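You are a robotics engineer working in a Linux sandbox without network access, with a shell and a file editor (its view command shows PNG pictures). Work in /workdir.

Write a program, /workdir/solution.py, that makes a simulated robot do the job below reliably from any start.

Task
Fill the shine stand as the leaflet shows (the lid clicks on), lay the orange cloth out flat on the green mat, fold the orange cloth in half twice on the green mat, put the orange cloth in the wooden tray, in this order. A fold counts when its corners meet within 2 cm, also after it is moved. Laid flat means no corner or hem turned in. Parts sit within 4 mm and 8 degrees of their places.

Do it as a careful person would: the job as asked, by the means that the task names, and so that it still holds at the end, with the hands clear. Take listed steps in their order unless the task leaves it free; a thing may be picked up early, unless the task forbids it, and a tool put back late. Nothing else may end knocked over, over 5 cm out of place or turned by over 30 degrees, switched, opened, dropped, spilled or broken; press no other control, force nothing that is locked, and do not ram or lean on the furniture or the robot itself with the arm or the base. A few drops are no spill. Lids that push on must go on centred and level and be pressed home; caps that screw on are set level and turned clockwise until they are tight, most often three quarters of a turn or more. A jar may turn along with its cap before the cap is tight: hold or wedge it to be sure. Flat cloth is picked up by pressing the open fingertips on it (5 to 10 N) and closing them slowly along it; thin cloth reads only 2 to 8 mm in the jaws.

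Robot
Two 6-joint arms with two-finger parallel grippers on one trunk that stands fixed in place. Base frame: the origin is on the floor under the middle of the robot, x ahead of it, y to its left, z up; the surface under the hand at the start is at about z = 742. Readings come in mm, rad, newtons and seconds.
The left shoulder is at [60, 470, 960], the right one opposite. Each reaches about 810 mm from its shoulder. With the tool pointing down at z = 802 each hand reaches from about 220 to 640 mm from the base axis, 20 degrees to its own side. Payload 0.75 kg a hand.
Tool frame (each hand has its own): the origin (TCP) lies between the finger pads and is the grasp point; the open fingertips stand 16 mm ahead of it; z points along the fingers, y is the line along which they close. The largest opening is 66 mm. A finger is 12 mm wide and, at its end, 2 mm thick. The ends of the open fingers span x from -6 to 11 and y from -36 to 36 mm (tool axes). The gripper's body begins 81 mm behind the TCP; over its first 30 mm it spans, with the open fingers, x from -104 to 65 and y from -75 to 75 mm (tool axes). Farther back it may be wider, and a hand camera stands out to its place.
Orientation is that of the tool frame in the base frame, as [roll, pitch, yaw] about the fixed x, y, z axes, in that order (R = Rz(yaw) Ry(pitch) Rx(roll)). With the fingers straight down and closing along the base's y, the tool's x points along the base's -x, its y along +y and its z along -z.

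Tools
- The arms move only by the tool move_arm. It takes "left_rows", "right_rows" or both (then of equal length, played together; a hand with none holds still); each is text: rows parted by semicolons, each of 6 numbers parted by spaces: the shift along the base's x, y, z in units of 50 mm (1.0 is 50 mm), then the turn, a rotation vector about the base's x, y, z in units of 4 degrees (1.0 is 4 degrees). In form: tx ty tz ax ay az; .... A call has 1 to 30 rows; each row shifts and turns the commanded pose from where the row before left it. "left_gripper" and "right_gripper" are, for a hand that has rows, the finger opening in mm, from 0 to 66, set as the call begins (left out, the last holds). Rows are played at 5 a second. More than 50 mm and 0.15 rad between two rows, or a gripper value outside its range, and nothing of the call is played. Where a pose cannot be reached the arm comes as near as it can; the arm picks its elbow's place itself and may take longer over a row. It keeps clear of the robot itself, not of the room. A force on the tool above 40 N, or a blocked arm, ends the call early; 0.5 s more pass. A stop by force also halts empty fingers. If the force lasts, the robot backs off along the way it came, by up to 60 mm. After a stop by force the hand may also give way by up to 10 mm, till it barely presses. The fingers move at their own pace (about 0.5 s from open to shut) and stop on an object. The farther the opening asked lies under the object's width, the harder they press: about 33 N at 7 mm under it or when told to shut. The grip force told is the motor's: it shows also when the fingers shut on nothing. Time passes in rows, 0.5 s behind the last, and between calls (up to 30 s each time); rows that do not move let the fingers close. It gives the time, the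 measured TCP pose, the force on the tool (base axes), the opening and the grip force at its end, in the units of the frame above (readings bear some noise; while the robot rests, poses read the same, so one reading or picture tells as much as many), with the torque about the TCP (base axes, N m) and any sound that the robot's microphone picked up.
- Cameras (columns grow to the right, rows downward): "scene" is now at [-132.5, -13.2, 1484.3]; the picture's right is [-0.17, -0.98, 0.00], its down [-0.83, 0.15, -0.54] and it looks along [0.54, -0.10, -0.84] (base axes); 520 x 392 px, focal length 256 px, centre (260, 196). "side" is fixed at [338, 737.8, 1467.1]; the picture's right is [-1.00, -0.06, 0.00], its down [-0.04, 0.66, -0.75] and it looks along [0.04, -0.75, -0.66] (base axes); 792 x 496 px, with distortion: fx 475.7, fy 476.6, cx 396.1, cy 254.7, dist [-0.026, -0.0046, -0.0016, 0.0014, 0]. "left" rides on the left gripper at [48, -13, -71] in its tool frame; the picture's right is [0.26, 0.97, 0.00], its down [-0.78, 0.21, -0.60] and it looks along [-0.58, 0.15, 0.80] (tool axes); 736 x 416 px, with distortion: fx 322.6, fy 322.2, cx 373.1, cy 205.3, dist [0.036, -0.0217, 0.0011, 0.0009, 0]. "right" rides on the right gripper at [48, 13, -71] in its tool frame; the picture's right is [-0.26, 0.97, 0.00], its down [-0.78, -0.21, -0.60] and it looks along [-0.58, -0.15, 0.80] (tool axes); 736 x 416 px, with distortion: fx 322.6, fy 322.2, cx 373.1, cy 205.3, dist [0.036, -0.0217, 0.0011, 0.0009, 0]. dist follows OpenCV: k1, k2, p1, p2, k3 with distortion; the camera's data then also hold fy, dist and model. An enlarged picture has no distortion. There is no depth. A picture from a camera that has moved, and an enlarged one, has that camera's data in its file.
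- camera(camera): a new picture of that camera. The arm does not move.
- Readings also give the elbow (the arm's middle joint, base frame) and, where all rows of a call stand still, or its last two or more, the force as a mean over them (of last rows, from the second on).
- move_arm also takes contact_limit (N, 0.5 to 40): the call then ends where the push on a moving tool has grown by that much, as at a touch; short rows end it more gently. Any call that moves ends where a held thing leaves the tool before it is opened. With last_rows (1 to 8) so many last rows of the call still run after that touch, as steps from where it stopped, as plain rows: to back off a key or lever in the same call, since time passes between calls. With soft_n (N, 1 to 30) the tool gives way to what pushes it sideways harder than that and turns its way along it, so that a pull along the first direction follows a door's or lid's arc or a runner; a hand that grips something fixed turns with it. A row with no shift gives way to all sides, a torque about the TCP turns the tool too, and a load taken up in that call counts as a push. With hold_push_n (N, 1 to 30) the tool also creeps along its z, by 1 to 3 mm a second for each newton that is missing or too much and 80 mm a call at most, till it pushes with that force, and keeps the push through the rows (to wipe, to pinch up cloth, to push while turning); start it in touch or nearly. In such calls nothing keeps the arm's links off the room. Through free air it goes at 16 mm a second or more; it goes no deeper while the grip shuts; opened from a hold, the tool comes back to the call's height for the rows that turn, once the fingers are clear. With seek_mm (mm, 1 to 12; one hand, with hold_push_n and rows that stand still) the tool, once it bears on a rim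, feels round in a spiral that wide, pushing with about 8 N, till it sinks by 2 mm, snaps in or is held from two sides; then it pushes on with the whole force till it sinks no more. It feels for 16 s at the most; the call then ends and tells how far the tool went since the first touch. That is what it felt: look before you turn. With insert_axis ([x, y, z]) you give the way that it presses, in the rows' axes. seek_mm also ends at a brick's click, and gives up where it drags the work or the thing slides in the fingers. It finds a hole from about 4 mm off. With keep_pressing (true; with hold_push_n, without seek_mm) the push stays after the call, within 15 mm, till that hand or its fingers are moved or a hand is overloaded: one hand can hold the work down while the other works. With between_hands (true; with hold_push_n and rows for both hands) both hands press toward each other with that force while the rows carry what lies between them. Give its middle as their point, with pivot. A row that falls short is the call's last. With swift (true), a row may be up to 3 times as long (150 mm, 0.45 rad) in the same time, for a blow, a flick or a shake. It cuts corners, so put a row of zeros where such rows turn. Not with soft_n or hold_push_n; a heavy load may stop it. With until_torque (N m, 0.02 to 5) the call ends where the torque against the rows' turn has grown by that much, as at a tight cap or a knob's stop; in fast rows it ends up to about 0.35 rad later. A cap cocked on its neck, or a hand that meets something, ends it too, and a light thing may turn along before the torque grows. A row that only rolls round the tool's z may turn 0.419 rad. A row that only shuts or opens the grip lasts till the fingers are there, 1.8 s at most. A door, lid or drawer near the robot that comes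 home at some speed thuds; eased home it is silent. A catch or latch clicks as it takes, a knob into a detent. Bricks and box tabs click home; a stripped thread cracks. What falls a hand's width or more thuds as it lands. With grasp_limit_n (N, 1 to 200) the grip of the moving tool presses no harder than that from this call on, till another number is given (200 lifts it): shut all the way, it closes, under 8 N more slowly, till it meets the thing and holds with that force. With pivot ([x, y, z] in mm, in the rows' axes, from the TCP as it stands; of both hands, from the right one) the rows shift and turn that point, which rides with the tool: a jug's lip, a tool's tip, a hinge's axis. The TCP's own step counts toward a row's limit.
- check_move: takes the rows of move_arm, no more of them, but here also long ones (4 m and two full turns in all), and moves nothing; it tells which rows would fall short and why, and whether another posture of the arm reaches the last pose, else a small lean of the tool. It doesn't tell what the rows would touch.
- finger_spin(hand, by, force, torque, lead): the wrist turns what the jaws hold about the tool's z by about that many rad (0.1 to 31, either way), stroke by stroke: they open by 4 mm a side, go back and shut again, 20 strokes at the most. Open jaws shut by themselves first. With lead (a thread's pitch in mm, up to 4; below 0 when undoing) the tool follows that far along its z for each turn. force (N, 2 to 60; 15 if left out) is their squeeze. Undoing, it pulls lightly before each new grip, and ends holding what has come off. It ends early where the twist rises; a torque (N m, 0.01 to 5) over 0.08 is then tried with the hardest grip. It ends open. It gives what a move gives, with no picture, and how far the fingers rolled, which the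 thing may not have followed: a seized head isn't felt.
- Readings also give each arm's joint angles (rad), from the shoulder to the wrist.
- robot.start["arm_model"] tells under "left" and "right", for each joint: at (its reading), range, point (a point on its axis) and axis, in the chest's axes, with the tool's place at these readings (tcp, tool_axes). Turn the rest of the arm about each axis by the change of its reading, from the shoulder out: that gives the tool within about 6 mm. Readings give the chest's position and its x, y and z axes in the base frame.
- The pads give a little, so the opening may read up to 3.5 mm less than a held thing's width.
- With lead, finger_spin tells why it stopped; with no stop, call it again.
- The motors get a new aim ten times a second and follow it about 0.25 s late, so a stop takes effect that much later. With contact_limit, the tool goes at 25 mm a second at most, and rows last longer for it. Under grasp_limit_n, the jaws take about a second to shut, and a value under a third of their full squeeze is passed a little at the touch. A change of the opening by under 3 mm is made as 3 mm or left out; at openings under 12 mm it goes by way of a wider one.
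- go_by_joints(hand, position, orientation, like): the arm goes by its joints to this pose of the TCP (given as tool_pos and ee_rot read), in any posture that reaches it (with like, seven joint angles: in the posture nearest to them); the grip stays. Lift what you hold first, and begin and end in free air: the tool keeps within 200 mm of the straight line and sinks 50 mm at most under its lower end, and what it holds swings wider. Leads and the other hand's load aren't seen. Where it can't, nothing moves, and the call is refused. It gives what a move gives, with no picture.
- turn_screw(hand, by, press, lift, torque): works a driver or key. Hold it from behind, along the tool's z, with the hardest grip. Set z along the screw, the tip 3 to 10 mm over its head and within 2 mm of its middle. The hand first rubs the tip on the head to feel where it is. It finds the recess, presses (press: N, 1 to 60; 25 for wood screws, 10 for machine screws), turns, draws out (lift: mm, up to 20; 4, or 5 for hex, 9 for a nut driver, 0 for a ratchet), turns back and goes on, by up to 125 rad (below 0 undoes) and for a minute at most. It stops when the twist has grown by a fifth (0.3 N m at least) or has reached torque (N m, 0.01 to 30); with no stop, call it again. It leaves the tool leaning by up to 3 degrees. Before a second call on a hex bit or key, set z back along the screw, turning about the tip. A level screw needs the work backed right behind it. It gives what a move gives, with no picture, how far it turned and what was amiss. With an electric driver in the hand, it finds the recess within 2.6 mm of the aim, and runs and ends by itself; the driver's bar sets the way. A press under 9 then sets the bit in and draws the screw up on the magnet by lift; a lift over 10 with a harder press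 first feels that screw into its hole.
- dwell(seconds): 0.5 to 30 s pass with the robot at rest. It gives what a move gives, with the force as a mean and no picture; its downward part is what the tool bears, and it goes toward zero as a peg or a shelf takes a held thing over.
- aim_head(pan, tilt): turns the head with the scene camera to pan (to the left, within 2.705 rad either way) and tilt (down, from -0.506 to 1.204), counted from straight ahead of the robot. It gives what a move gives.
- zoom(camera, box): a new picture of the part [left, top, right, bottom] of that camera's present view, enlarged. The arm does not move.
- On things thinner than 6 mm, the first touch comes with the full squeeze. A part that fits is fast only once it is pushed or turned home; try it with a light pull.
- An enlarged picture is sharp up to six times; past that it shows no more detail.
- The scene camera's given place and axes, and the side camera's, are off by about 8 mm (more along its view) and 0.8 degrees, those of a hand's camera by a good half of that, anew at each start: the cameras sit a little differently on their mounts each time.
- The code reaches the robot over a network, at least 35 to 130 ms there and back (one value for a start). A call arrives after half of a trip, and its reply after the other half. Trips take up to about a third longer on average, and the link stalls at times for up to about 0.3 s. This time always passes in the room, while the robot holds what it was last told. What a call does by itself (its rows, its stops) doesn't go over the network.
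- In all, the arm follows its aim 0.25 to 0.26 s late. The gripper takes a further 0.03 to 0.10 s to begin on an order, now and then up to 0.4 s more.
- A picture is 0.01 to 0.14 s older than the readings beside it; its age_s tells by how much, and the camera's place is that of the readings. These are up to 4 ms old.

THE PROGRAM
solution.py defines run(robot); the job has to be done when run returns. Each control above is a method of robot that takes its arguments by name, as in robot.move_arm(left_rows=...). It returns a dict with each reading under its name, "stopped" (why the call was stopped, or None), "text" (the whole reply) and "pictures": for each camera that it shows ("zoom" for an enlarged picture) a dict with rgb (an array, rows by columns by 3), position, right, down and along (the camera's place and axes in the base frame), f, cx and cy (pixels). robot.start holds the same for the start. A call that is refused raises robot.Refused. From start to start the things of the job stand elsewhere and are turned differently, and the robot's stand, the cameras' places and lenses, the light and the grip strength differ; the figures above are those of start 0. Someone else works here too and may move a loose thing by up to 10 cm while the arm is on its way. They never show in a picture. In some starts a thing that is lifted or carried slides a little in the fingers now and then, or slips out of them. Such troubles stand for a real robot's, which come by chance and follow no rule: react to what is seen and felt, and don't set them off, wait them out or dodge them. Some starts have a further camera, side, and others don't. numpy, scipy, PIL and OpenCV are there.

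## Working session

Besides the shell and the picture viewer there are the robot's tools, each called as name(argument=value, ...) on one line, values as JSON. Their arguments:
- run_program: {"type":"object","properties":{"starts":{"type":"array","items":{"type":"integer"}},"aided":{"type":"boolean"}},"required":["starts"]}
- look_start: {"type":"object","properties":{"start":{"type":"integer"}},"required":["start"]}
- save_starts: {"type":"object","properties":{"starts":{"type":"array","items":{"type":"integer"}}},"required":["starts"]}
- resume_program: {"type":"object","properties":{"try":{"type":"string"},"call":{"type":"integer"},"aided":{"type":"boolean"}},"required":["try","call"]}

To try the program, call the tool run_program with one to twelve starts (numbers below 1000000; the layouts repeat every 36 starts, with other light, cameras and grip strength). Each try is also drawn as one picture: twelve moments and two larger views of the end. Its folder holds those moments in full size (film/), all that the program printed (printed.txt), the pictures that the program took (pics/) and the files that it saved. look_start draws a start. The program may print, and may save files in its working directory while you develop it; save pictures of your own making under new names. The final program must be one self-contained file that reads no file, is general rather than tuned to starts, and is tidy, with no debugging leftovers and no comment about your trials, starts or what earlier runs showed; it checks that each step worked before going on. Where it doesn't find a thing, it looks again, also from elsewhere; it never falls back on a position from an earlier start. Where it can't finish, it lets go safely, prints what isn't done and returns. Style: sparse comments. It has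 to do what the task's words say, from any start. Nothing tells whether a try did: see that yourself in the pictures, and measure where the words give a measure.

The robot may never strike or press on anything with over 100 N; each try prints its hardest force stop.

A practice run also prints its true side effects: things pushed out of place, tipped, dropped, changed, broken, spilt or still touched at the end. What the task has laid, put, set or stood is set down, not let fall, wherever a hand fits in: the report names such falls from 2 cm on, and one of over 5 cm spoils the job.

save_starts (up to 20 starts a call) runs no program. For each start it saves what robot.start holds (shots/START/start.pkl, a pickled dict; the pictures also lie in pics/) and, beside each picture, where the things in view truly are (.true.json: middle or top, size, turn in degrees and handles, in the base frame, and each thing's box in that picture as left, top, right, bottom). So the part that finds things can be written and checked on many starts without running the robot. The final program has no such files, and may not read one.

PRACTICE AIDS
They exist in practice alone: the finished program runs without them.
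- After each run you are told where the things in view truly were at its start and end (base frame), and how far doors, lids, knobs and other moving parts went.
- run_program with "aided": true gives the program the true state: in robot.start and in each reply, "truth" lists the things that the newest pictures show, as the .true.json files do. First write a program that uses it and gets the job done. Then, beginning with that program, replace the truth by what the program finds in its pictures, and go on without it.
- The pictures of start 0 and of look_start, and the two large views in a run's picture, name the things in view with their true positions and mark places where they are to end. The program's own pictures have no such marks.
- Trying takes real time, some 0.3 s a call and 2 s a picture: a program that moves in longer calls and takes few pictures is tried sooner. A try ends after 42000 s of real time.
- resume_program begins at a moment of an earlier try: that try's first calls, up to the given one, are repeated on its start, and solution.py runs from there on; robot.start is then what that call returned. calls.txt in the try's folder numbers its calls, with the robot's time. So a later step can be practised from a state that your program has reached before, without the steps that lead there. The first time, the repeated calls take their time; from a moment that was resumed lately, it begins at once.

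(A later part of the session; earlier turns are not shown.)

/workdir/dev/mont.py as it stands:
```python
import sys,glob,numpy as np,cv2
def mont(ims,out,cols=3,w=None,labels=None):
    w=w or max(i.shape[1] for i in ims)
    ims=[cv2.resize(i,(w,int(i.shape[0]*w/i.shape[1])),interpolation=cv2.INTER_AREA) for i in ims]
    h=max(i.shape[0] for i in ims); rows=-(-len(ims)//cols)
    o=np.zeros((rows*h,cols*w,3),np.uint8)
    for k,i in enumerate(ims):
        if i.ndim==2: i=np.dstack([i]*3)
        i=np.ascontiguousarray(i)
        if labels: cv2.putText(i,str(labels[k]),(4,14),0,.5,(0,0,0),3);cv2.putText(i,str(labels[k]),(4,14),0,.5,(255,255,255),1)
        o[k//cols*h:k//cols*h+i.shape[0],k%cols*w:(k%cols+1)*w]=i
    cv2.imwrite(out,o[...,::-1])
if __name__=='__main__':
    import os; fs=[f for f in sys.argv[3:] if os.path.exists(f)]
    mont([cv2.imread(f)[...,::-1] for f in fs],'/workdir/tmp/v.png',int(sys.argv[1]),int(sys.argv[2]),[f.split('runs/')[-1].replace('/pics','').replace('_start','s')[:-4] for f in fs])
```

```bash
cd /workdir && cat src/core.py src/pair.py src/clothvis.py
```

```text
import copy

import cv2
import numpy as np
from scipy import ndimage
from scipy.optimize import least_squares
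from scipy.spatial.transform import Rotation

# ---------------------------------------------------------------- geometry (mm, rad)

UP = np.array([0.0, 0.0, 1.0])
TOOL_DOWN = np.diag([-1.0, 1.0, -1.0])
POSE_SCALE = np.array([1, 1, 1, 0.003, 0.003, 0.003])
MAT_Z = 742.0
TABLE_Z = MAT_Z - 2


def rot(vector):
    return cv2.Rodrigues(np.asarray(vector, float))[0]


def rotvec(matrix):
    return Rotation.from_matrix(matrix).as_rotvec()


def rot_y(angle):
    c, s = np.cos(angle), np.sin(angle)
    return np.array([[c, 0, s], [0, 1, 0], [-s, 0, c]])


def rot_z(angle):
    c, s = np.cos(angle), np.sin(angle)
    return np.array([[c, -s, 0], [s, c, 0], [0, 0, 1]])


def norm(vector):
    return np.linalg.norm(vector, axis=-1)


def unit(vector):
    vector = np.asarray(vector, float)
    return vector / (norm(vector)[..., None] + 1e-12)


def wrap(angle, period=2 * np.pi):
    return (angle + period / 2) % period - period / 2


def heading(vector):
    return np.arctan2(vector[1], vector[0])


def towards(angle):
    return np.array([np.cos(angle), np.sin(angle), 0.0])


def at_height(point, z):
    return np.array([point[0], point[1], z], float)


def meet_level(origin, rays, z):
    return origin + rays * ((z - origin[2]) / np.minimum(rays[..., 2], -0.02))[..., None]


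def segment(a, b, count):
    """Points along a line, and its direction at each."""
    a, b = np.array(a, float), np.array(b, float)
    steps = (np.arange(count)[:, None] + 0.5) / count
    return a + steps * (b - a), np.tile(unit(b - a), (count, 1))


def join(curves):
    return [np.concatenate(column) for column in zip(*curves)]


def rectangle(centre, half_x, half_y, count, trim=0.0):
    signs = np.array([[1, 1, 0], [-1, 1, 0], [-1, -1, 0], [1, -1, 0]])
    corners = centre + signs * [half_x, half_y, 0]
    return join(segment(a + trim * unit(b - a), b - trim * unit(b - a), count)
                for a, b in zip(corners, np.roll(corners, -1, 0)))


def circle(centre, radius, count):
    a = np.arange(count) * 2 * np.pi / count
    return (centre + radius * np.c_[np.cos(a), np.sin(a), 0 * a],
            np.c_[-np.sin(a), np.cos(a), 0 * a])


def box_distance(points, half, radius):
    """Signed distance in the plane from a rectangle that is grown by radius."""
    out = np.abs(points[..., :2]) - half
    return norm(np.maximum(out, 0)) + np.minimum(out.max(-1), 0) - radius


class Pose:
    def __init__(self, position, axes=None):
        self.p = np.array(position, float)
        self.R = np.eye(3) if axes is None else axes

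    def __matmul__(self, other):
        return Pose(self.apply(other.p), self.R @ other.R)

    def apply(self, points):
        return np.asarray(points, float) @ self.R.T + self.p

    def local(self, points):
        return (np.asarray(points, float) - self.p) @ self.R

    def inverse(self):
        return Pose(-self.p @ self.R, self.R.T)

    def shifted(self, shift):
        return Pose(self.p + shift, self.R)

    def moved(self, twist):
        return Pose(self.p + twist[:3], rot(twist[3:6]) @ self.R)

    def twist_to(self, other):
        return np.r_[other.p - self.p, rotvec(other.R @ self.R.T)]

    @property
    def yaw(self):
        return heading(self.R[:, 1]) - np.pi / 2


class Trouble(Exception):
    """A step that could not be done."""


# ---------------------------------------------------------------- pictures

class View:
    """A picture with the camera that took it."""

    def __init__(self, picture):
        self.rgb = picture["rgb"]
        u, _, v = np.linalg.svd(np.c_[picture["right"], picture["down"], picture["along"]])
        self.pose = Pose(picture["position"], u @ v)
        self.focal = np.array([picture["f"], picture.get("fy", picture["f"])])
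        self.centre = np.array([picture["cx"], picture["cy"]]) - 0.5
        self.dist = np.array(picture.get("dist", np.zeros(5)), float)
        self.size = np.array(self.rgb.shape[1::-1])
        self.hidden = np.zeros(self.rgb.shape[:2], np.uint8)

    def placed(self, pose):
        view = copy.copy(self)
        view.pose = pose
        return view

    def moved(self, twist):
        return self.placed(self.pose.moved(twist))

    def project(self, points):
        local = self.pose.local(points)
        depth = np.maximum(local[..., 2], 1e-3)
        x, y = local[..., 0] / depth, local[..., 1] / depth
        if self.dist.any():
            k1, k2, p1, p2, k3 = self.dist
            r = np.minimum(x * x + y * y, 2.2)
            gain = 1 + r * (k1 + r * (k2 + r * k3))
            a, b = np.clip(x, -2, 2), np.clip(y, -2, 2)
            x = x * gain + 2 * p1 * a * b + p2 * (r + 2 * a * a)
            y = y * gain + p1 * (r + 2 * b * b) + 2 * p2 * a * b
        return np.stack([x, y], -1) * self.focal + self.centre

    def rays(self, pixels):
        flat = (np.asarray(pixels, float) - self.centre) / self.focal
        if self.dist.any():
            flat = cv2.undistortPoints(flat.reshape(-1, 1, 2), np.eye(3), self.dist).reshape(flat.shape)
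        return np.concatenate([flat, np.ones(flat.shape[:-1] + (1,))], -1) @ self.pose.R.T

    def on_level(self, pixels, z):
        return meet_level(self.pose.p, self.rays(pixels), z)

    def inside(self, pixels, margin=0):
        return ((pixels >= margin) & (pixels <= self.size - 1 - margin)).all(-1)

    def scale(self, points):
        """Pixels to the millimetre."""
        return self.focal[0] / np.maximum(self.pose.local(points)[..., 2], 1.0)

    def across(self, points, tangents):
        """Pixels of points on a curve, and the curve's normals in the picture."""
        pixels = self.project(points)
        along = unit(self.project(points + 0.2 * tangents) - pixels)
        return pixels, np.c_[-along[:, 1], along[:, 0]]


def sample(image, pixels):
    shape = pixels.shape[:-1]
    grid = np.clip(pixels, -9999, 9999).reshape(-1, shape[-1], 2).astype(np.float32)
    values = cv2.remap(image, grid[..., 0], grid[..., 1], cv2.INTER_LINEAR, borderMode=cv2.BORDER_REPLICATE)
    return values.reshape(shape + image.shape[2:])


def blur(image, sigma):
    return cv2.GaussianBlur(image.astype(np.float32), (0, 0), sigma)


def disc(radius):
    return cv2.getStructuringElement(cv2.MORPH_ELLIPSE, (2 * int(radius) + 1,) * 2)


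def profiles(image, pixels, normals, offsets, spread=(0,)):
    """The image across a curve at each of its pixels, averaged a little along it."""
    along = np.c_[normals[:, 1], -normals[:, 0]][:, None]
    lines = pixels[:, None] + offsets[:, None] * normals[:, None]
    return np.mean([sample(image, lines + step * along) for step in spread], 0)


def peaks(scores, offsets):
    """Offset and height of the highest peak in each row."""
    best = np.clip(scores.argmax(1), 1, len(offsets) - 2)
    a, b, c = (scores[np.arange(len(scores)), best + k] for k in (-1, 0, 1))
    part = np.clip(0.5 * (a - c) / np.minimum(a - 2 * b + c, -1e-9), -1, 1)
    return offsets[best] + part * (offsets[1] - offsets[0]), np.where((b >= a) & (b >= c), b, 0)


def greenness(rgb):
    smooth = blur(rgb, 0.7) + 6
    red, green, blue = np.moveaxis(smooth, -1, 0)
    return (green - red - 2 * np.maximum(blue - 1.15 * green, 0)) / (green + red)


def largest_blob(mask):
    count, labels, stats, _ = cv2.connectedComponentsWithStats(mask.astype(np.uint8))
    if count < 2:
        return np.zeros(mask.shape, np.uint8)
    return (labels == 1 + stats[1:, cv2.CC_STAT_AREA].argmax()).astype(np.uint8)


def outline(mask):
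    contours = cv2.findContours(mask.astype(np.uint8), cv2.RETR_EXTERNAL, cv2.CHAIN_APPROX_NONE)[0]
    return max(contours, key=cv2.contourArea)[:, 0].astype(float)


def solve(residuals, start, scale, **options):
    """Robust least squares with steps sized by scale."""
    scale = np.asarray(scale, float)

    def jacobian(x):
        here = residuals(x)
        return np.array([(residuals(x + step) - here) / step.sum() for step in np.diag(scale * 0.1)]).T

    options = {"loss": "soft_l1", "max_nfev": 25, "xtol": 1e-4, "ftol": 1e-5, **options}
    return least_squares(residuals, start, jacobian, x_scale=scale, **options)


# ---------------------------------------------------------------- arms

UPPER_ARM, ELBOW_OFFSET, FOREARM, HAND = 305.85, 0.196, 300.0, 200.0
STIFFNESS = np.array([300e3, 300e3, 220e3, 100e3, 100e3, 30e3])  # N mm / rad
FINGERTIP = np.array([3.0, 0.0, 16.0])
# Calibration: joint zeros, camera shift and turn on its mount, shift of the shoulder.
CALIBRATION_SPREAD = np.array([0.025, 0.01, 0.01, 0.05, 0.04, 0.05, 4, 4, 4, 0.008, 0.008, 0.008, 14, 14, 2.5])


class Arm:
    def __init__(self, side, start):
        self.side = side
        model = start["arm_model"][side]
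        self.shoulder = np.round(np.add(model["point"][1], start["chest position"]))
        self.sense = np.sign(model["axis"][0][2])
        self.limits = np.delete(model["range"], 2, 0)
        self.calibration = np.zeros(15)
        # How far each joint's command has to lead it while it turns backward, and forward.
        self.lead = np.array([[-3, -26, -23, -4, -5, -8], [3, -4, 0, 4, 5, 8]]) / 1000
        self.drift = np.zeros(6)
        self.push = np.zeros(3)
        self.read(start)
        self.mount_as_read = self.reading.inverse() @ View(start["pictures"][side]).pose
        self.command = self.reading
        self.aim = self.pose

    def read(self, reply):
        axes = Rotation.from_euler("xyz", reply[self.side + "_ee_rot"]).as_matrix()
        self.reading = Pose(reply[self.side + "_tool_pos"], axes)
        self.joints = self.inverse(self.reading, np.delete(reply[self.side + "_joint angles"], 2))
        self.opening = reply[self.side + "_opening"]
        self.force = np.array(reply.get(self.side + "_mean force", reply[self.side + "_force"]))

    def chain(self, q):
        """Tool pose, and a point and the direction of each joint's axis."""
        waist = rot_z(self.sense * q[0])
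        elbow = self.shoulder + waist @ rot_y(q[1] + ELBOW_OFFSET) @ UP * UPPER_ARM
        forearm = waist @ rot_y(q[1] + q[2]) @ rot_z(self.sense * q[3])
        wrist = elbow + forearm[:, 2] * FOREARM
        axes = forearm @ rot_y(q[4]) @ rot_z(self.sense * q[5])
        points = [self.shoulder, self.shoulder, elbow, wrist, wrist, wrist]
        directions = [self.sense * UP, waist[:, 1], waist[:, 1], self.sense * forearm[:, 2],
                      forearm[:, 1], self.sense * axes[:, 2]]
        return Pose(wrist + axes[:, 2] * HAND, axes), np.array(points), np.array(directions)

    def forward(self, q):
        return self.chain(q)[0]

    def inverse(self, pose, near=None):
        wrist = pose.p - pose.R[:, 2] * HAND - self.shoulder
        span = min(norm(wrist), UPPER_ARM + FOREARM - 0.01)
        lift = np.arccos((span ** 2 + UPPER_ARM ** 2 - FOREARM ** 2) / (2 * span * UPPER_ARM))
        bend = np.arccos((span ** 2 - UPPER_ARM ** 2 - FOREARM ** 2) / (2 * UPPER_ARM * FOREARM))
        q0 = heading(wrist)
        q1 = np.arctan2(norm(wrist[:2]), wrist[2]) - lift - ELBOW_OFFSET
        q2 = bend + ELBOW_OFFSET
        m = (rot_z(q0) @ rot_y(q1 + q2)).T @ pose.R
        q3, q4, q5 = heading(m[:, 2]), np.arccos(np.clip(m[2, 2], -1, 1)), np.arctan2(m[2, 1], -m[2, 0])
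        if near is not None and near[4] < 0:
            q3, q4, q5 = wrap(q3 + np.pi), -q4, wrap(q5 + np.pi)
        return np.array([self.sense * q0, q1, q2, self.sense * q3, q4, self.sense * q5])

    def true_pose(self, q, calibration):
        return self.forward(q + calibration[:6]).shifted(calibration[12:])

    def mount(self, calibration):
        return self.mount_as_read.moved(calibration[6:12])

    def camera(self, q, calibration):
        return self.true_pose(q, calibration) @ self.mount(calibration)

    @property
    def pose(self):
        return self.true_pose(self.joints, self.calibration)

    def joints_for(self, pose):
        return self.inverse(pose.shifted(-self.calibration[12:])) - self.calibration[:6]

    def reaches(self, pose, margin=12.0):
        wrist = pose.p - pose.R[:, 2] * HAND - self.calibration[12:]
        return norm(wrist - self.shoulder) < UPPER_ARM + FOREARM - margin

    def overreach(self, wrists, ways):
        """By about how many mm the wrist's places, with the tool along ways, lie beyond easy reach."""
        wrists = wrists - self.shoulder - self.calibration[12:]
        span, out = norm(wrists), unit(wrists * [1, 1, 0])
        lift = np.arccos(np.minimum(span / (UPPER_ARM + FOREARM), 1))
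        pitch = np.arccos(wrists[..., 2] / span)
        forearm = out * np.sin(pitch + lift)[..., None] + UP * np.cos(pitch + lift)[..., None]
        bend = np.arccos(np.clip((forearm * ways).sum(-1), -1, 1))
        return np.max([0 * span, span - UPPER_ARM - FOREARM + 17, 200 * (0.2 - bend),
                       150 * (pitch - lift - ELBOW_OFFSET - self.calibration[1] - self.limits[1, 1] + 0.04)], 0)

    def can_take(self, pose):
        q = self.joints_for(pose)
        return (self.reaches(pose) and q[4] > 0.25
                and (q > self.limits[:, 0] + 0.08).all() and (q < self.limits[:, 1] - 0.08).all())

    def outward(self, point):
        return heading(np.asarray(point) - self.shoulder)

    def tool(self, point, yaw, lean=0.0):
        """The tool at point, turned by yaw, its fingers leaning away from the shoulder."""
        out = self.outward(point)
        return Pose(point, rot_z(out) @ rot_y(-lean) @ rot_z(yaw - out) @ TOOL_DOWN)

    @property
    def home(self):
        return self.tool(self.shoulder + [230, 0, 70], 0.0)

    def easy_tool(self, point, yaw, lean=0.0):
        """Like tool, but leaning further where the arm would not reach."""
        while lean < 1.5 and not self.reaches(self.tool(point, yaw, lean), 25):
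            lean += 0.03
        return self.tool(point, yaw, lean)

    def give(self, pose):
        """How far each joint yields to a force at the tool."""
        _, points, directions = self.chain(self.joints_for(pose))
        return np.cross(directions, pose.p - points) / STIFFNESS[:, None]

    def straining(self, pose, force):
        """The pose to aim at so as to push with force while held at pose."""
        return self.true_pose(self.joints_for(pose) + self.give(pose) @ force, self.calibration)

    def row(self, pose, push):
        """The next row, allowing for the sag, friction and give of the joints."""
        q, levers = self.joints_for(pose), self.give(pose)
        change = q - self.joints_for(self.aim) + levers @ (push - self.push)
        self.drift = np.clip(self.drift + change / 0.0015, -1, 1)
        backward, forward = self.lead[0] - [0, 0.02 * (np.sin(q[1]) - 0.2), 0, 0, 0, 0], self.lead[1]
        lead = backward + (forward - backward) * (self.drift + 1) / 2
        twist = self.command.twist_to(self.forward(q + lead + levers @ push))
        twist /= max(1, norm(twist[:3]) / 49.5, norm(twist[3:]) / 0.148)
        self.command, self.aim, self.push = self.command.moved(twist), pose, push
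        return " ".join("%.5f" % v for v in np.r_[twist[:3] / 50, np.degrees(twist[3:]) / 4])

    def learn(self):
        """Adapts the leads to what a move in free air fell short by."""
        miss = np.clip(self.joints_for(self.aim) - self.joints, -0.008, 0.008)
        self.lead += 0.45 * miss * np.array([self.drift < -0.7, self.drift > 0.7])

    def restart(self, command):
        self.aim, self.command, self.push, self.drift = self.pose, command, np.zeros(3), np.zeros(6)

    def line(self, start, goal, count):
        """Poses along a straight line; the tool turns the way that the wrist allows."""
        def split(pose):
            swing = np.cross(-UP, pose.R[:, 2])
            swing = unit(swing) * np.arccos(np.clip(-pose.R[2, 2], -1, 1))
            out = self.outward(pose.p)
            return np.r_[pose.p, swing, out + wrap(Pose(pose.p, rot(-swing) @ pose.R).yaw - out)]

        a, b = split(start), split(goal)
        count = max(count, int(np.ceil(norm((b - a)[3:]) / 0.125)))
        return [Pose(v[:3], rot(v[3:6]) @ rot_z(v[6]) @ TOOL_DOWN) for v in np.linspace(a, b, count + 1)[1:]]


class Rig:
    """The robot, in a frame in which the mat lies level."""

    def __init__(self, robot):
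        self.robot = robot
        self.left, self.right = self.arms = [Arm(side, robot.start) for side in ("left", "right")]
        self.head = None
        self.reply = robot.start
        self.snaps = 0

    def take(self, reply):
        self.reply = reply
        self.snaps += any(line.startswith("heard") and ("snap" in line or "click" in line)
                          for line in reply["text"].splitlines())
        for arm in self.arms:
            arm.read(reply)
        return reply

    def play(self, paths, grip=None, push=None, free=True, **options):
        """Plays equally long lists of poses; each hand's push (N) goes over to push on the way."""
        count = len(next(iter(paths.values())))
        pushes = {arm: np.linspace(arm.push, np.zeros(3) if push is None else push, count + 1)[1:] for arm in paths}
        for first in range(0, count, 30):
            call = dict(options)
            for arm, poses in paths.items():
                rows = map(arm.row, poses[first:first + 30], pushes[arm][first:first + 30])
                call[arm.side + "_rows"] = ";".join(rows)
                if grip is not None:
                    call[arm.side + "_gripper"] = float(grip[arm] if isinstance(grip, dict) else grip)
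            reply = self.take(self.robot.move_arm(**call))
            if reply["stopped"] or "out of reach" in reply["text"]:
                for arm in paths:
                    self.jump(arm, arm.pose.shifted(2 * UP))
                return False
        if free and push is None:
            for arm in paths:
                arm.learn()
        return True

    def move(self, routes, step=40.0, rows=1, rest=0, **options):
        """Moves each hand through its list of poses in straight lines, step mm a row."""
        paths = {arm: [arm.aim] for arm in routes}
        for goals in zip(*routes.values()):
            legs = [(arm, paths[arm][-1], goal) for arm, goal in zip(routes, goals)]
            count = max(len(arm.line(a, b, max(rows, int(np.ceil(norm(b.p - a.p) / step))))) for arm, a, b in legs)
            for arm, a, b in legs:
                paths[arm] += arm.line(a, b, count)
        return self.play({arm: path[1:] + path[-1:] * rest for arm, path in paths.items()}, **options)

    def settle(self, goals, tolerance=1.0, tries=4):
        """Corrects the hands in free air until they are at their goals."""
        for _ in range(tries):
            off = [arm for arm, goal in goals.items()
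                   if norm(arm.pose.twist_to(goal) * [1, 1, 0.5, 50, 50, 20]) > tolerance]
            if not off:
                break
            for arm in off:
                arm.aim, arm.drift = arm.pose, np.zeros(6)
            self.move({arm: [goals[arm]] for arm in off}, step=10, rest=1)

    def jump(self, arm, pose):
        """An absolute move, after which the commanded pose is known."""
        q = arm.joints_for(pose) + arm.lead.mean(0)
        command = arm.forward(q)
        try:
            done = not self.take(self.robot.go_by_joints(
                hand=arm.side, position=command.p.tolist(), like=np.insert(q, 2, 0).tolist(),
                orientation=Rotation.from_matrix(command.R).as_euler("xyz").tolist()))["stopped"]
        except self.robot.Refused:
            done = False
        arm.restart(command if done else arm.reading)
        return done

    def park(self, *arms):
        self.move({arm: [arm.home] for arm in arms or self.arms})

    def head_view(self, point, radius):
        """An enlarged picture from the head that reaches radius mm to each side of point."""
        size = self.head.size
        half = np.minimum(radius * self.head.scale(point) * size / size[0], size / 2)
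        centre = np.clip(self.head.project(point), half, size - half)
        box = [float(v) for v in np.r_[centre - half, centre + half]]
        return View(self.robot.zoom(camera="scene", box=box)["pictures"]["zoom"]).placed(self.head.pose)
from core import *
from clear import *

# ---------------------------------------------------------------- two hands on one hem

TILTS, ROLLS = np.radians(np.arange(-78, 79, 2.0)), np.radians(np.arange(-78, 79, 2.0))


def lean_costs(arm, tip, frame, side, tilt, roll):
    """For each tilt along the hem, the cost of the best lean across it with which the arm reaches tip."""
    tilts, rolls = np.meshgrid(TILTS, ROLLS, indexing="ij")
    back = np.stack([np.cos(tilts) * np.sin(rolls), np.sin(tilts), np.cos(tilts) * np.cos(rolls)], -1) @ frame.R.T
    excess = arm.overreach(tip + (HAND + FINGERTIP[2]) * back, -back)
    level = 400 if tip[2] < MAT_Z + 8 else 1
    weights = (1, level) if side % 2 else (level, 1)
    cost = weights[0] * (tilts - tilt) ** 2 + weights[1] * (rolls - roll) ** 2 + 10 * excess
    return cost.min(1), ROLLS[cost.argmin(1)]


def finger_pose(frame, tip, side, tilt, roll):
    """The tool with its fingertips at tip and its bracket turned by side right angles from the frame's x."""
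    axes = frame.R @ rot_y(roll) @ rot([-tilt, 0, 0]) @ rot_z(side * np.pi / 2) @ TOOL_DOWN
    return Pose(tip - axes @ FINGERTIP + 6 * abs(axes[2, 0]) * UP, axes)


def hand_at(arm, frame, spot, side, roll=0.0):
    tip = frame.apply(spot)
    costs, rolls = lean_costs(arm, tip, frame, side, 0.0, roll)
    return finger_pose(frame, tip, side, TILTS[costs.argmin()], rolls[costs.argmin()])


def hands_at(arms, frame, spots, roll=0.0, sides=(1, -1), tilts=(0, 0)):
    """Poses for the hands on the frame's +y and -y side, leaning no more than reach and room ask."""
    tips = frame.apply(spots)
    height = tips[:, 2].min() - MAT_Z
    (first, rolls_a), (second, rolls_b) = (lean_costs(arm, tip, frame, side, tilt, roll)
                                           for arm, tip, side, tilt in zip(arms, tips, sides, tilts))
    a, b = np.meshgrid(TILTS, TILTS, indexing="ij")
    room = norm(tips[0] - tips[1]) * np.cos((a + b) / 2) + np.where(a > b, 90, 220) * (a - b) - 146
    room -= 45 * (sides[0] == sides[1])
    grazing = np.maximum(np.maximum(a, -b) - 0.55 - height / 150, 0)
    i, j = np.unravel_index((first[:, None] + second + 0.02 * np.maximum(-room, 0) + 50 * grazing).argmin(), a.shape)
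    return {arms[0]: finger_pose(frame, tips[0], sides[0], TILTS[i], rolls_a[i]),
            arms[1]: finger_pose(frame, tips[1], sides[1], TILTS[j], rolls_b[j])}
from core import *
from calib import *

# ---------------------------------------------------------------- seeing the cloth

CLOTH_WIDTH, CLOTH_LENGTH = 290.0, 350.0


def chroma(rgb):
    logs = np.log(blur(rgb, 0.8) + 8)
    return logs[..., :2] - logs[..., 1:]


def cloth_mask(view, mat):
    """Orange on the mat, and where it goes on past the mat's edge."""
    pixels = np.stack(np.meshgrid(*map(np.arange, view.size)), -1)
    beyond = np.abs(mat.local(view.on_level(pixels, MAT_Z))[..., :2]).max(-1) - MAT_HALF
    tint = chroma(view.rgb)
    red, light = tint[..., 0], blur(view.rgb[..., 0], 0.8)
    sure = cv2.erode(largest_blob((beyond < -4) & (red > 0.2) & (tint[..., 1] > 0.25)), disc(3)) > 0
    if sure.sum() < 200:
        return None
    cloth, bright = np.median(red[sure]), np.median(light[sure])
    rim = (beyond > 4) & (beyond < 14) & (light > 0.4 * bright)
    wood = np.percentile(red[rim], 40) if rim.any() else 0.4 * cloth
    green = (beyond < -4) & (red < -0.2)
    dull = np.median(light[green]) if green.any() else 0.3 * bright
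    on_mat = (beyond < -1.5) & (red > 0.08) & ((light > (bright + dull) / 2) | (red > 0.6 * cloth))
    off_mat = (beyond < 90) & (red > 0.3 * wood + 0.7 * cloth) & (light > 0.75 * bright)
    mask = cv2.morphologyEx((on_mat | off_mat).astype(np.uint8), cv2.MORPH_OPEN, disc(1))
    labels = cv2.connectedComponents(mask)[1]
    return ndimage.binary_fill_holes(labels == np.bincount(labels[sure & (mask > 0)]).argmax())


def even_outline(view, mask, z):
    """The mask's outline at height z, anticlockwise, a point to the millimetre."""
    points = view.on_level(ndimage.gaussian_filter1d(outline(mask), 0.8, axis=0, mode="wrap"), z)
    if cv2.contourArea(points[:, :2].astype(np.float32), True) < 0:
        points = points[::-1]
    points = np.r_[points, points[:1]]
    run = np.r_[0, np.cumsum(norm(np.diff(points, axis=0)))]
    return np.stack([np.interp(np.arange(0, run[-1]), run, column) for column in points.T], -1)


class Corner:
    """A corner of an outline, from straight lines fitted to either side of it."""

    def __init__(self, edge, index, span=32):
        self.index = index
        lines = []
        for side in (-1, 1):
            points = edge[(index + side * np.arange(6, span)) % len(edge), :2]
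            direction = np.linalg.svd(points - points.mean(0))[2][0]
            lines.append((points.mean(0), direction * np.sign(direction @ (points[-1] - points[0]))))
        (a, u), (b, v) = lines
        self.angle = np.arccos(np.clip(u @ v, -1, 1))
        self.inward = heading(u + v)
        meet = a + u * np.linalg.lstsq(np.c_[u, -v], b - a, rcond=None)[0][0]
        self.p = at_height(meet if norm(meet - edge[index, :2]) < 7 else edge[index], MAT_Z)
        self.bluntness = norm(meet - edge[index, :2])


class ClothShape:
    def __init__(self, view, mask, z=MAT_Z + 2):
        self.view, self.mask = view, mask
        self.edge = edge = even_outline(view, mask, z)
        flat = edge[:, :2].astype(np.float32)
        self.area = cv2.contourArea(flat)
        moments = cv2.moments(flat)
        self.centre = np.array([moments["m10"] / moments["m00"], moments["m01"] / moments["m00"], MAT_Z])
        before, after = unit(edge - np.roll(edge, 16, 0)), unit(np.roll(edge, -16, 0) - edge)
        turn = np.arctan2(np.cross(before, after)[:, 2], (before * after).sum(1))
        sharp = (turn == ndimage.maximum_filter1d(turn, 31, mode="wrap")) & (turn > 0.8)
        self.corners = [Corner(edge, index) for index in np.flatnonzero(sharp)]

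    def box(self):
        """The smallest box round the cloth: its pose, turned least from the base's axes, and its sides."""
        centre, size, angle = cv2.minAreaRect(self.edge[:, :2].astype(np.float32))
        yaw = wrap(np.radians(angle), np.pi / 2)
        swapped = abs(np.sin(np.radians(angle) - yaw)) > 0.5
        return Pose(at_height(centre, MAT_Z), rot_z(yaw)), np.array(size[::-1] if swapped else size)

    def corner_toward(self, frame, way):
        return Corner(self.edge, (frame.local(self.edge)[:, :2] @ way).argmax())

    def extremes(self):
        """The outermost corners: near left, near right, far right, far left."""
        return [self.corner_toward(self.box()[0], way) for way in ((-1, 1), (-1, -1), (1, -1), (1, 1))]

    def edge_at(self, frame, x):
        """The outline's point at x on the frame's +y side."""
        local = frame.local(self.edge)
        return at_height(frame.apply([x, (local[:, 1] - 9 * np.maximum(np.abs(local[:, 0] - x) - 5, 0)).max(), 0]), MAT_Z)

    def chord(self, frame, x, inset, other_inset):
        """Points at x, a little inside the outline on the frame's +y and -y side."""
        turned = frame @ Pose(np.zeros(3), rot_z(np.pi))
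        return self.edge_at(frame, x) - inset * frame.R[:, 1], self.edge_at(turned, -x) + other_inset * frame.R[:, 1]

    def still_in(self, view, mat):
        """Whether a new picture, in which the arms may hide much, has the outline in the same place."""
        outward = np.cross(unit(np.roll(self.edge, -6, 0) - np.roll(self.edge, 6, 0)), UP)
        points = np.array([self.edge - 4 * outward, self.edge + 4 * outward])
        points = points[:, np.abs(mat.local(points[1])[:, :2]).max(1) < MAT_HALF - 3]
        red = sample(chroma(view.rgb), view.project(points))[..., 0] * [[1], [-1]]
        log('still', (red > 0.25).sum(), (red < -0.25).sum())  # DEV
        return (red < -0.25).sum() < 25 + 0.05 * (red > 0.25).sum()


def see_cloth(rig, mat, point=None, radius=330, height=2):
    for _ in range(2):
        view = rig.head_view(mat.p - [25, 0, 0] if point is None else point, radius)
        mask = cloth_mask(view, mat)
        if mask is not None:
            return ClothShape(view, mask, MAT_Z + height)
        point, radius = None, 450
    raise Trouble("the cloth was not found on the mat")
```

```bash
cd /workdir && cat src/devlib.py dev/sum.sh dev/show.sh && ls runs | tail -20 && ls runs/045_start1 && cat runs/045_start1/log.txt | cut -c1-250
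```

```text
import os,pickle,time,sys
from core import *
np.set_printoptions(precision=1,suppress=True,linewidth=190)
class Proxy:
    "records every call, for offline work"
    def __init__(s,robot): s._r=robot; s.start=robot.start; s.Refused=robot.Refused; s.calls=[]; s.truth={t['name']:t for t in robot.start.get('truth',[])}
    def __getattr__(s,n):
        f=getattr(s._r,n)
        def g(**k):
            try: r=f(**k)
            except s.Refused as e: log('REFUSED',len(s.calls),n,e); raise
            s.calls.append((n,k,r))
            if r.get('pictures'): s.truth.update({t['name']:t for t in r.get('truth',[])})
            if r['stopped']: log('STOPPED',len(s.calls),r['stopped'])
            if not r.get('pictures'):
                for l in r['text'].split('\n'):
                    if not l.startswith(('t:','left_','right_','left joints','right joints','chest','head pan','stops so far')) and l.strip() and l!=r['stopped']: log('TEXT',len(s.calls),l[:200])
            return r
        return g
_f=None
def log(*a,**k):
    global _f
    if _f is None: _f=open('log.txt','w')
    print(*a,file=_f,flush=True,**k)
def save_state(rig,name,**extra):
    r=rig.robot; rig.robot=None
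    pickle.dump((rig,extra),open(name+'.pkl','wb')); rig.robot=r; log('state',name,'at call',len(r.calls))
def load_state(robot,path):
    rig,extra=pickle.load(open(path,'rb')); rig.robot=robot; rig.snaps=0; return rig,extra
def cloth_truth(rig,mat,tag=''):
    v=rig.head_view(mat.p-[25,0,0],310); t=rig.robot.truth['orange cloth']; c=np.array(t['own_corners'])
    log(tag,len(rig.robot.calls),'cloth',(c-at_height(mat.p,0)).astype(int).tolist(),t['lies_open'],t['top_z'],'sides',norm(c-np.roll(c,-1,0)))
    return c
def peek(rig,p,r=150):
    if 'side' not in SIDE: return
    v=SIDE['side']; c=v.project(p); h=r*v.scale(p)*np.array([1,.63])
    rig.robot.zoom(camera='side',box=[float(x) for x in np.r_[c-h,c+h]])
SIDE={}
def side_init(rig):
    try: SIDE['side']=View(rig.robot.camera(camera='side')['pictures']['side'])
    except Exception as e: log('no side',e)
S6=[1,1,1,57,57,57]
def st(rig,tag,*arms):
    log(tag,len(rig.robot.calls),*['%s %.1f %.1f %.1f F%d %d %d o%.1f'%(a.side[0],*a.aim.twist_to(a.pose)[:3],*a.force.round(),a.opening) for a in arms or rig.arms])
def begin(robot):
    from calib import find_mat,calibrate_hands
    robot=Proxy(robot); rig=Rig(robot); path='/workdir/cache/%d.pkl'%start_no()
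    if os.path.exists(path):
        old,ex=pickle.load(open(path,'rb')); mat,tm=ex['mat'],ex['true_mat']; rig.head=old.head
        for a,b in zip(rig.arms,old.arms): a.calibration=b.calibration; a.lead=b.lead
        for arm in rig.arms: rig.jump(arm,arm.home)
        rig.take(robot.aim_head(pan=-0.06,tilt=0.88)); rig.take(robot.dwell(seconds=.5))
        from calib import fit_grid
        rig.head=rig.head.placed(fit_grid(rig.head_view(mat.p-[25,0,0],310),mat,(8,4,2))[0].pose)
    else:
        for arm in rig.arms: rig.jump(arm,arm.home)
        mat=find_mat(rig); tm=np.array(robot.truth['green mat']['top'])
        calibrate_hands(rig,mat); rig.park(); save_state(rig,'cal',mat=mat,true_mat=tm)
    from calib import recentre
    mat=recentre(rig,mat); side_init(rig); TM.append(tm)
    return rig,mat
TM=[]
def resume(robot,path):
    rig,ex=load_state(Proxy(robot),'/workdir/runs/'+path+'.pkl'); TM.append(ex['true_mat']); side_init(rig); return rig,ex['mat']
def checkpoint(rig,mat,name): save_state(rig,name,mat=mat,true_mat=TM[0])
def start_no(): return int(os.getcwd().split('start')[-1].split('_')[0])
def ctruth(rig,tag=''):
    t=rig.robot.truth.get('orange cloth')
    if not t or not TM: return
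    c=np.array(t['own_corners'])-TM[0]
    log(tag,len(rig.robot.calls),'TRUE',c.astype(int).tolist(),t['lies_open'],t['top_z'],'sides',norm(c-np.roll(c,-1,0)))
    return c
NAMES={'wax tin':'small wax tin','tin lid':'blue tin lid','bottle':'white lotion bottle','dauber':'dauber','brush':'red shine brush'}
def ptruth(rig,mat,kind,pose):
    t=rig.robot.truth.get(NAMES[kind.name])
    if not t or not TM: return ''
    return 'TRUE %.1f %.1f %.1f t%d'%(*(mat.apply(np.array(t['centre'])-TM[0])-pose.apply([0,0,kind.height/2])),t['tilt'])
KEPT=[]
def keep(name,*a):
    KEPT.append(name); pickle.dump(a,open('k%02d %s.pkl'%(len(KEPT),name),'wb'))

_play=Rig.play
def _checked(self,paths,**k):
    from clear import hand_points,Solid
    from scipy.spatial import cKDTree
    P=hand_points(40); B=Solid(Pose([-120,0,0]),(300,700),0,870); n=len(next(iter(paths.values()))); gap=body=stand=999
    for i in list(range(0,n,2))+[n-1]:
        a,b=[(paths[x][i] if x in paths else x.aim).apply(P) for x in self.arms]
        gap=min(gap,cKDTree(a).query(b[::2],distance_upper_bound=60)[0].min()); body=min(body,B.distance(a).min(),B.distance(b).min())
        if VS: stand=min(stand,*[S.distance(np.r_[a,b]).min() for S in VS])
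    if gap<8 or body<5 or stand<15: log('TEXT close',len(self.robot.calls),'gap %.0f body %.0f stand %.0f'%(gap,body,stand))
    return _play(self,paths,**k)
Rig.play=_checked
def spread(c,n):
    if c is None: return ''
    d=c[:,None]-c[None]
    if n==1: d=np.array([c[3]-c[0],c[2]-c[1]])
    return 'xy %.0f 3d %.0f'%(norm(d[...,:2]).max(),norm(d).max())+(' %s'%d.astype(int).tolist() if n==1 else '')
def snap(rig,name,point,radius):
    v=rig.head_view(point,radius); cv2.imwrite('v_%s.png'%name,v.rgb[...,::-1]); return v
def sidesnap(rig,name,p,r):
    if 'side' not in SIDE: return
    v=SIDE['side']; c=v.project(p); h=r*v.scale(p)*np.array([1,.63])
    cv2.imwrite('v_%s.png'%name,rig.robot.zoom(camera='side',box=[float(x) for x in np.r_[c-h,c+h]])['pictures']['zoom']['rgb'][...,::-1])

def true_corners(f): return f.mat.apply(np.array(f.rig.robot.truth['orange cloth']['own_corners'])-TM[0])
def I(v): return str(np.round(v).astype(int).tolist()).replace(' ','')
def note(f,name,shape,F,pts=()):
    cv2.imwrite('v_%s.png'%name,shape.view.rgb[...,::-1]); c=true_corners(f); keep(name,shape.view,f.mat,F,c)
    log('NOTE',name,'FL,FR,NR,NL',I(F.local(c)),'seen',I(F.local(pts)[:,:2]) if len(pts) else '')

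VS=[]
def virtual_stand(mat):
    from things import BOTTLE_POCKET,BUSH,TIN_POCKET,SLOT
    from clear import Solid,post
    S=mat@Pose([25.5,325,0])
    VS[:]=[Solid(S,(65,90),0,758),post(S.apply([*BOTTLE_POCKET,0]),16,818),post(S.apply([*BUSH,0]),13,854),post(S.apply([*TIN_POCKET,0]),27,782),Solid(S@Pose([*SLOT,0]),(17,55),0,780)]
def again(f,step,s):
    from cloth import Mishap
    for k in range(3):
        try: return step(s)
        except Mishap as e:
            log('TROUBLE',step.__name__,e)
            if 'pinch' not in str(e) and 'moved' not in str(e): raise
            f.rig.move({a:[a.aim.shifted(-UP*15*(a.opening<15))] for a in f.rig.arms},step=10)
            f.rig.move({a:[a.aim.shifted(UP*110)] for a in f.rig.arms},grip=40,step=15); f.rig.park(); s=f.see()
    raise Trouble('gave up')

def away(rig):
    "fewer things in view at the end"
    rig.robot.aim_head(pan=-2.6,tilt=-.4)
    if min(a.opening for a in rig.arms)>15: rig.move({a:[a.tool(a.shoulder+[420,0,330],0,1.5)] for a in rig.arms})
#!/bin/bash
for d in $(ls -dv /workdir/runs/$1_*); do echo "${d##*_start}: $(grep -E 'ALL|TROUBLE|STOPPED|REFUSED|TEXT|RESULT' $d/log.txt | grep -vE "snap|TEXT close" | sed 's/stopped in row//; s/; the commanded.*//; s/, approached as far.*(row/ (row/' | sed "s|RESULT ||" | cut -c1-${2:-90} | head -14 | tr '\n' '|') $(grep -A20 Traceback $d/printed.txt | tail -3)"; done
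#!/bin/bash
# show.sh RUN COLS W name...
R=$1; C=$2; W=$3; shift 3; F=""
for n in "$@"; do for d in $(ls -dv /workdir/runs/${R}_*); do [ -f $d/v_$n.png ] && F="$F $d/v_$n.png"; done; done
python3 /workdir/dev/mont.py $C $W $F
043_start3
043_start4
043_start5
043_start7
044_start1
044_start12
044_start15
044_start2
044_start3
044_start4
044_start5
044_start7
045_start1
045_start12
045_start15
045_start2
045_start3
045_start4
045_start5
045_start7
calls.txt
film
film.png
flat.pkl
fold1.pkl
fold2.pkl
k01 flat.pkl
k02 tent1.pkl
k03 fold1.pkl
k04 hover.pkl
k05 tent2.pkl
k06 fold2.pkl
log.txt
pics
printed.txt
solution.py
v_comb4.png
v_comb7.png
v_down.png
v_flat.png
v_fold1.png
v_fold2.png
v_htent1.png
v_htent2.png
v_tent1.png
v_tent2.png
RESULT 13 30 44
still 1443 8
lift 14 l 1.0 -1.1 1.9 F0 0 -3 o2.5 r -0.6 1.2 -1.2 F0 0 -2 o2.2
TEXT close 19 gap 999 body 3 stand 120
TEXT close 20 gap 999 body 3 stand 139
NOTE flat FL,FR,NR,NL [[171,157,2],[169,-134,1],[-181,-149,1],[-181,141,1]] seen 
state flat at call 23
TR before [[-179,-155,2],[-169,136,1],[181,142,1],[174,-148,1]] span 269
RESULT t5.8 r[0,0,0] o2.5 l[1,0,0] o2.5
TR tent1 [[-118,-157,2],[-113,133,1],[116,146,1],[115,-152,1]] o [2.5, 2.5] span err -2.5
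TR comb [[-22,-163,4],[-22,127,7],[-19,144,6],[-10,-155,1]]
NOTE fold1 FL,FR,NR,NL [[-3,-167,4],[-12,126,7],[-11,141,6],[7,-159,2]] seen 
RESULT m1 xy 15 3d 15 [[10, 7, -2], [0, 15, -1]]
state fold1 at call 40
TR before [[152,-82,4],[-141,-83,7],[-156,-81,6],[144,-72,2]] span 150
RESULT edges [-13. -14. -12.]
RESULT t2.6 r[-1,0,0] o9.0 l[-1,0,0] o3.2
TR tent2 [[99,-81,5],[-72,-93,4],[-93,-90,4],[89,-73,2]] o [8.6, 3.2] span err -3.8
TR comb [[-6,-84,1],[-15,-90,4],[-31,-84,3],[-25,-63,1]]
NOTE fold2 FL,FR,NR,NL [[9,-88,1],[4,-94,5],[-13,-89,4],[-8,-68,1]] seen 
RESULT m2 xy 29 3d 29 [[9,-88,1],[4,-94,5],[-13,-89,4],[-8,-68,1]]
state fold2 at call 62
```

```bash
cd /workdir && dev/show.sh 045 4 450 fold1 fold2
```

```text
(no output)
```

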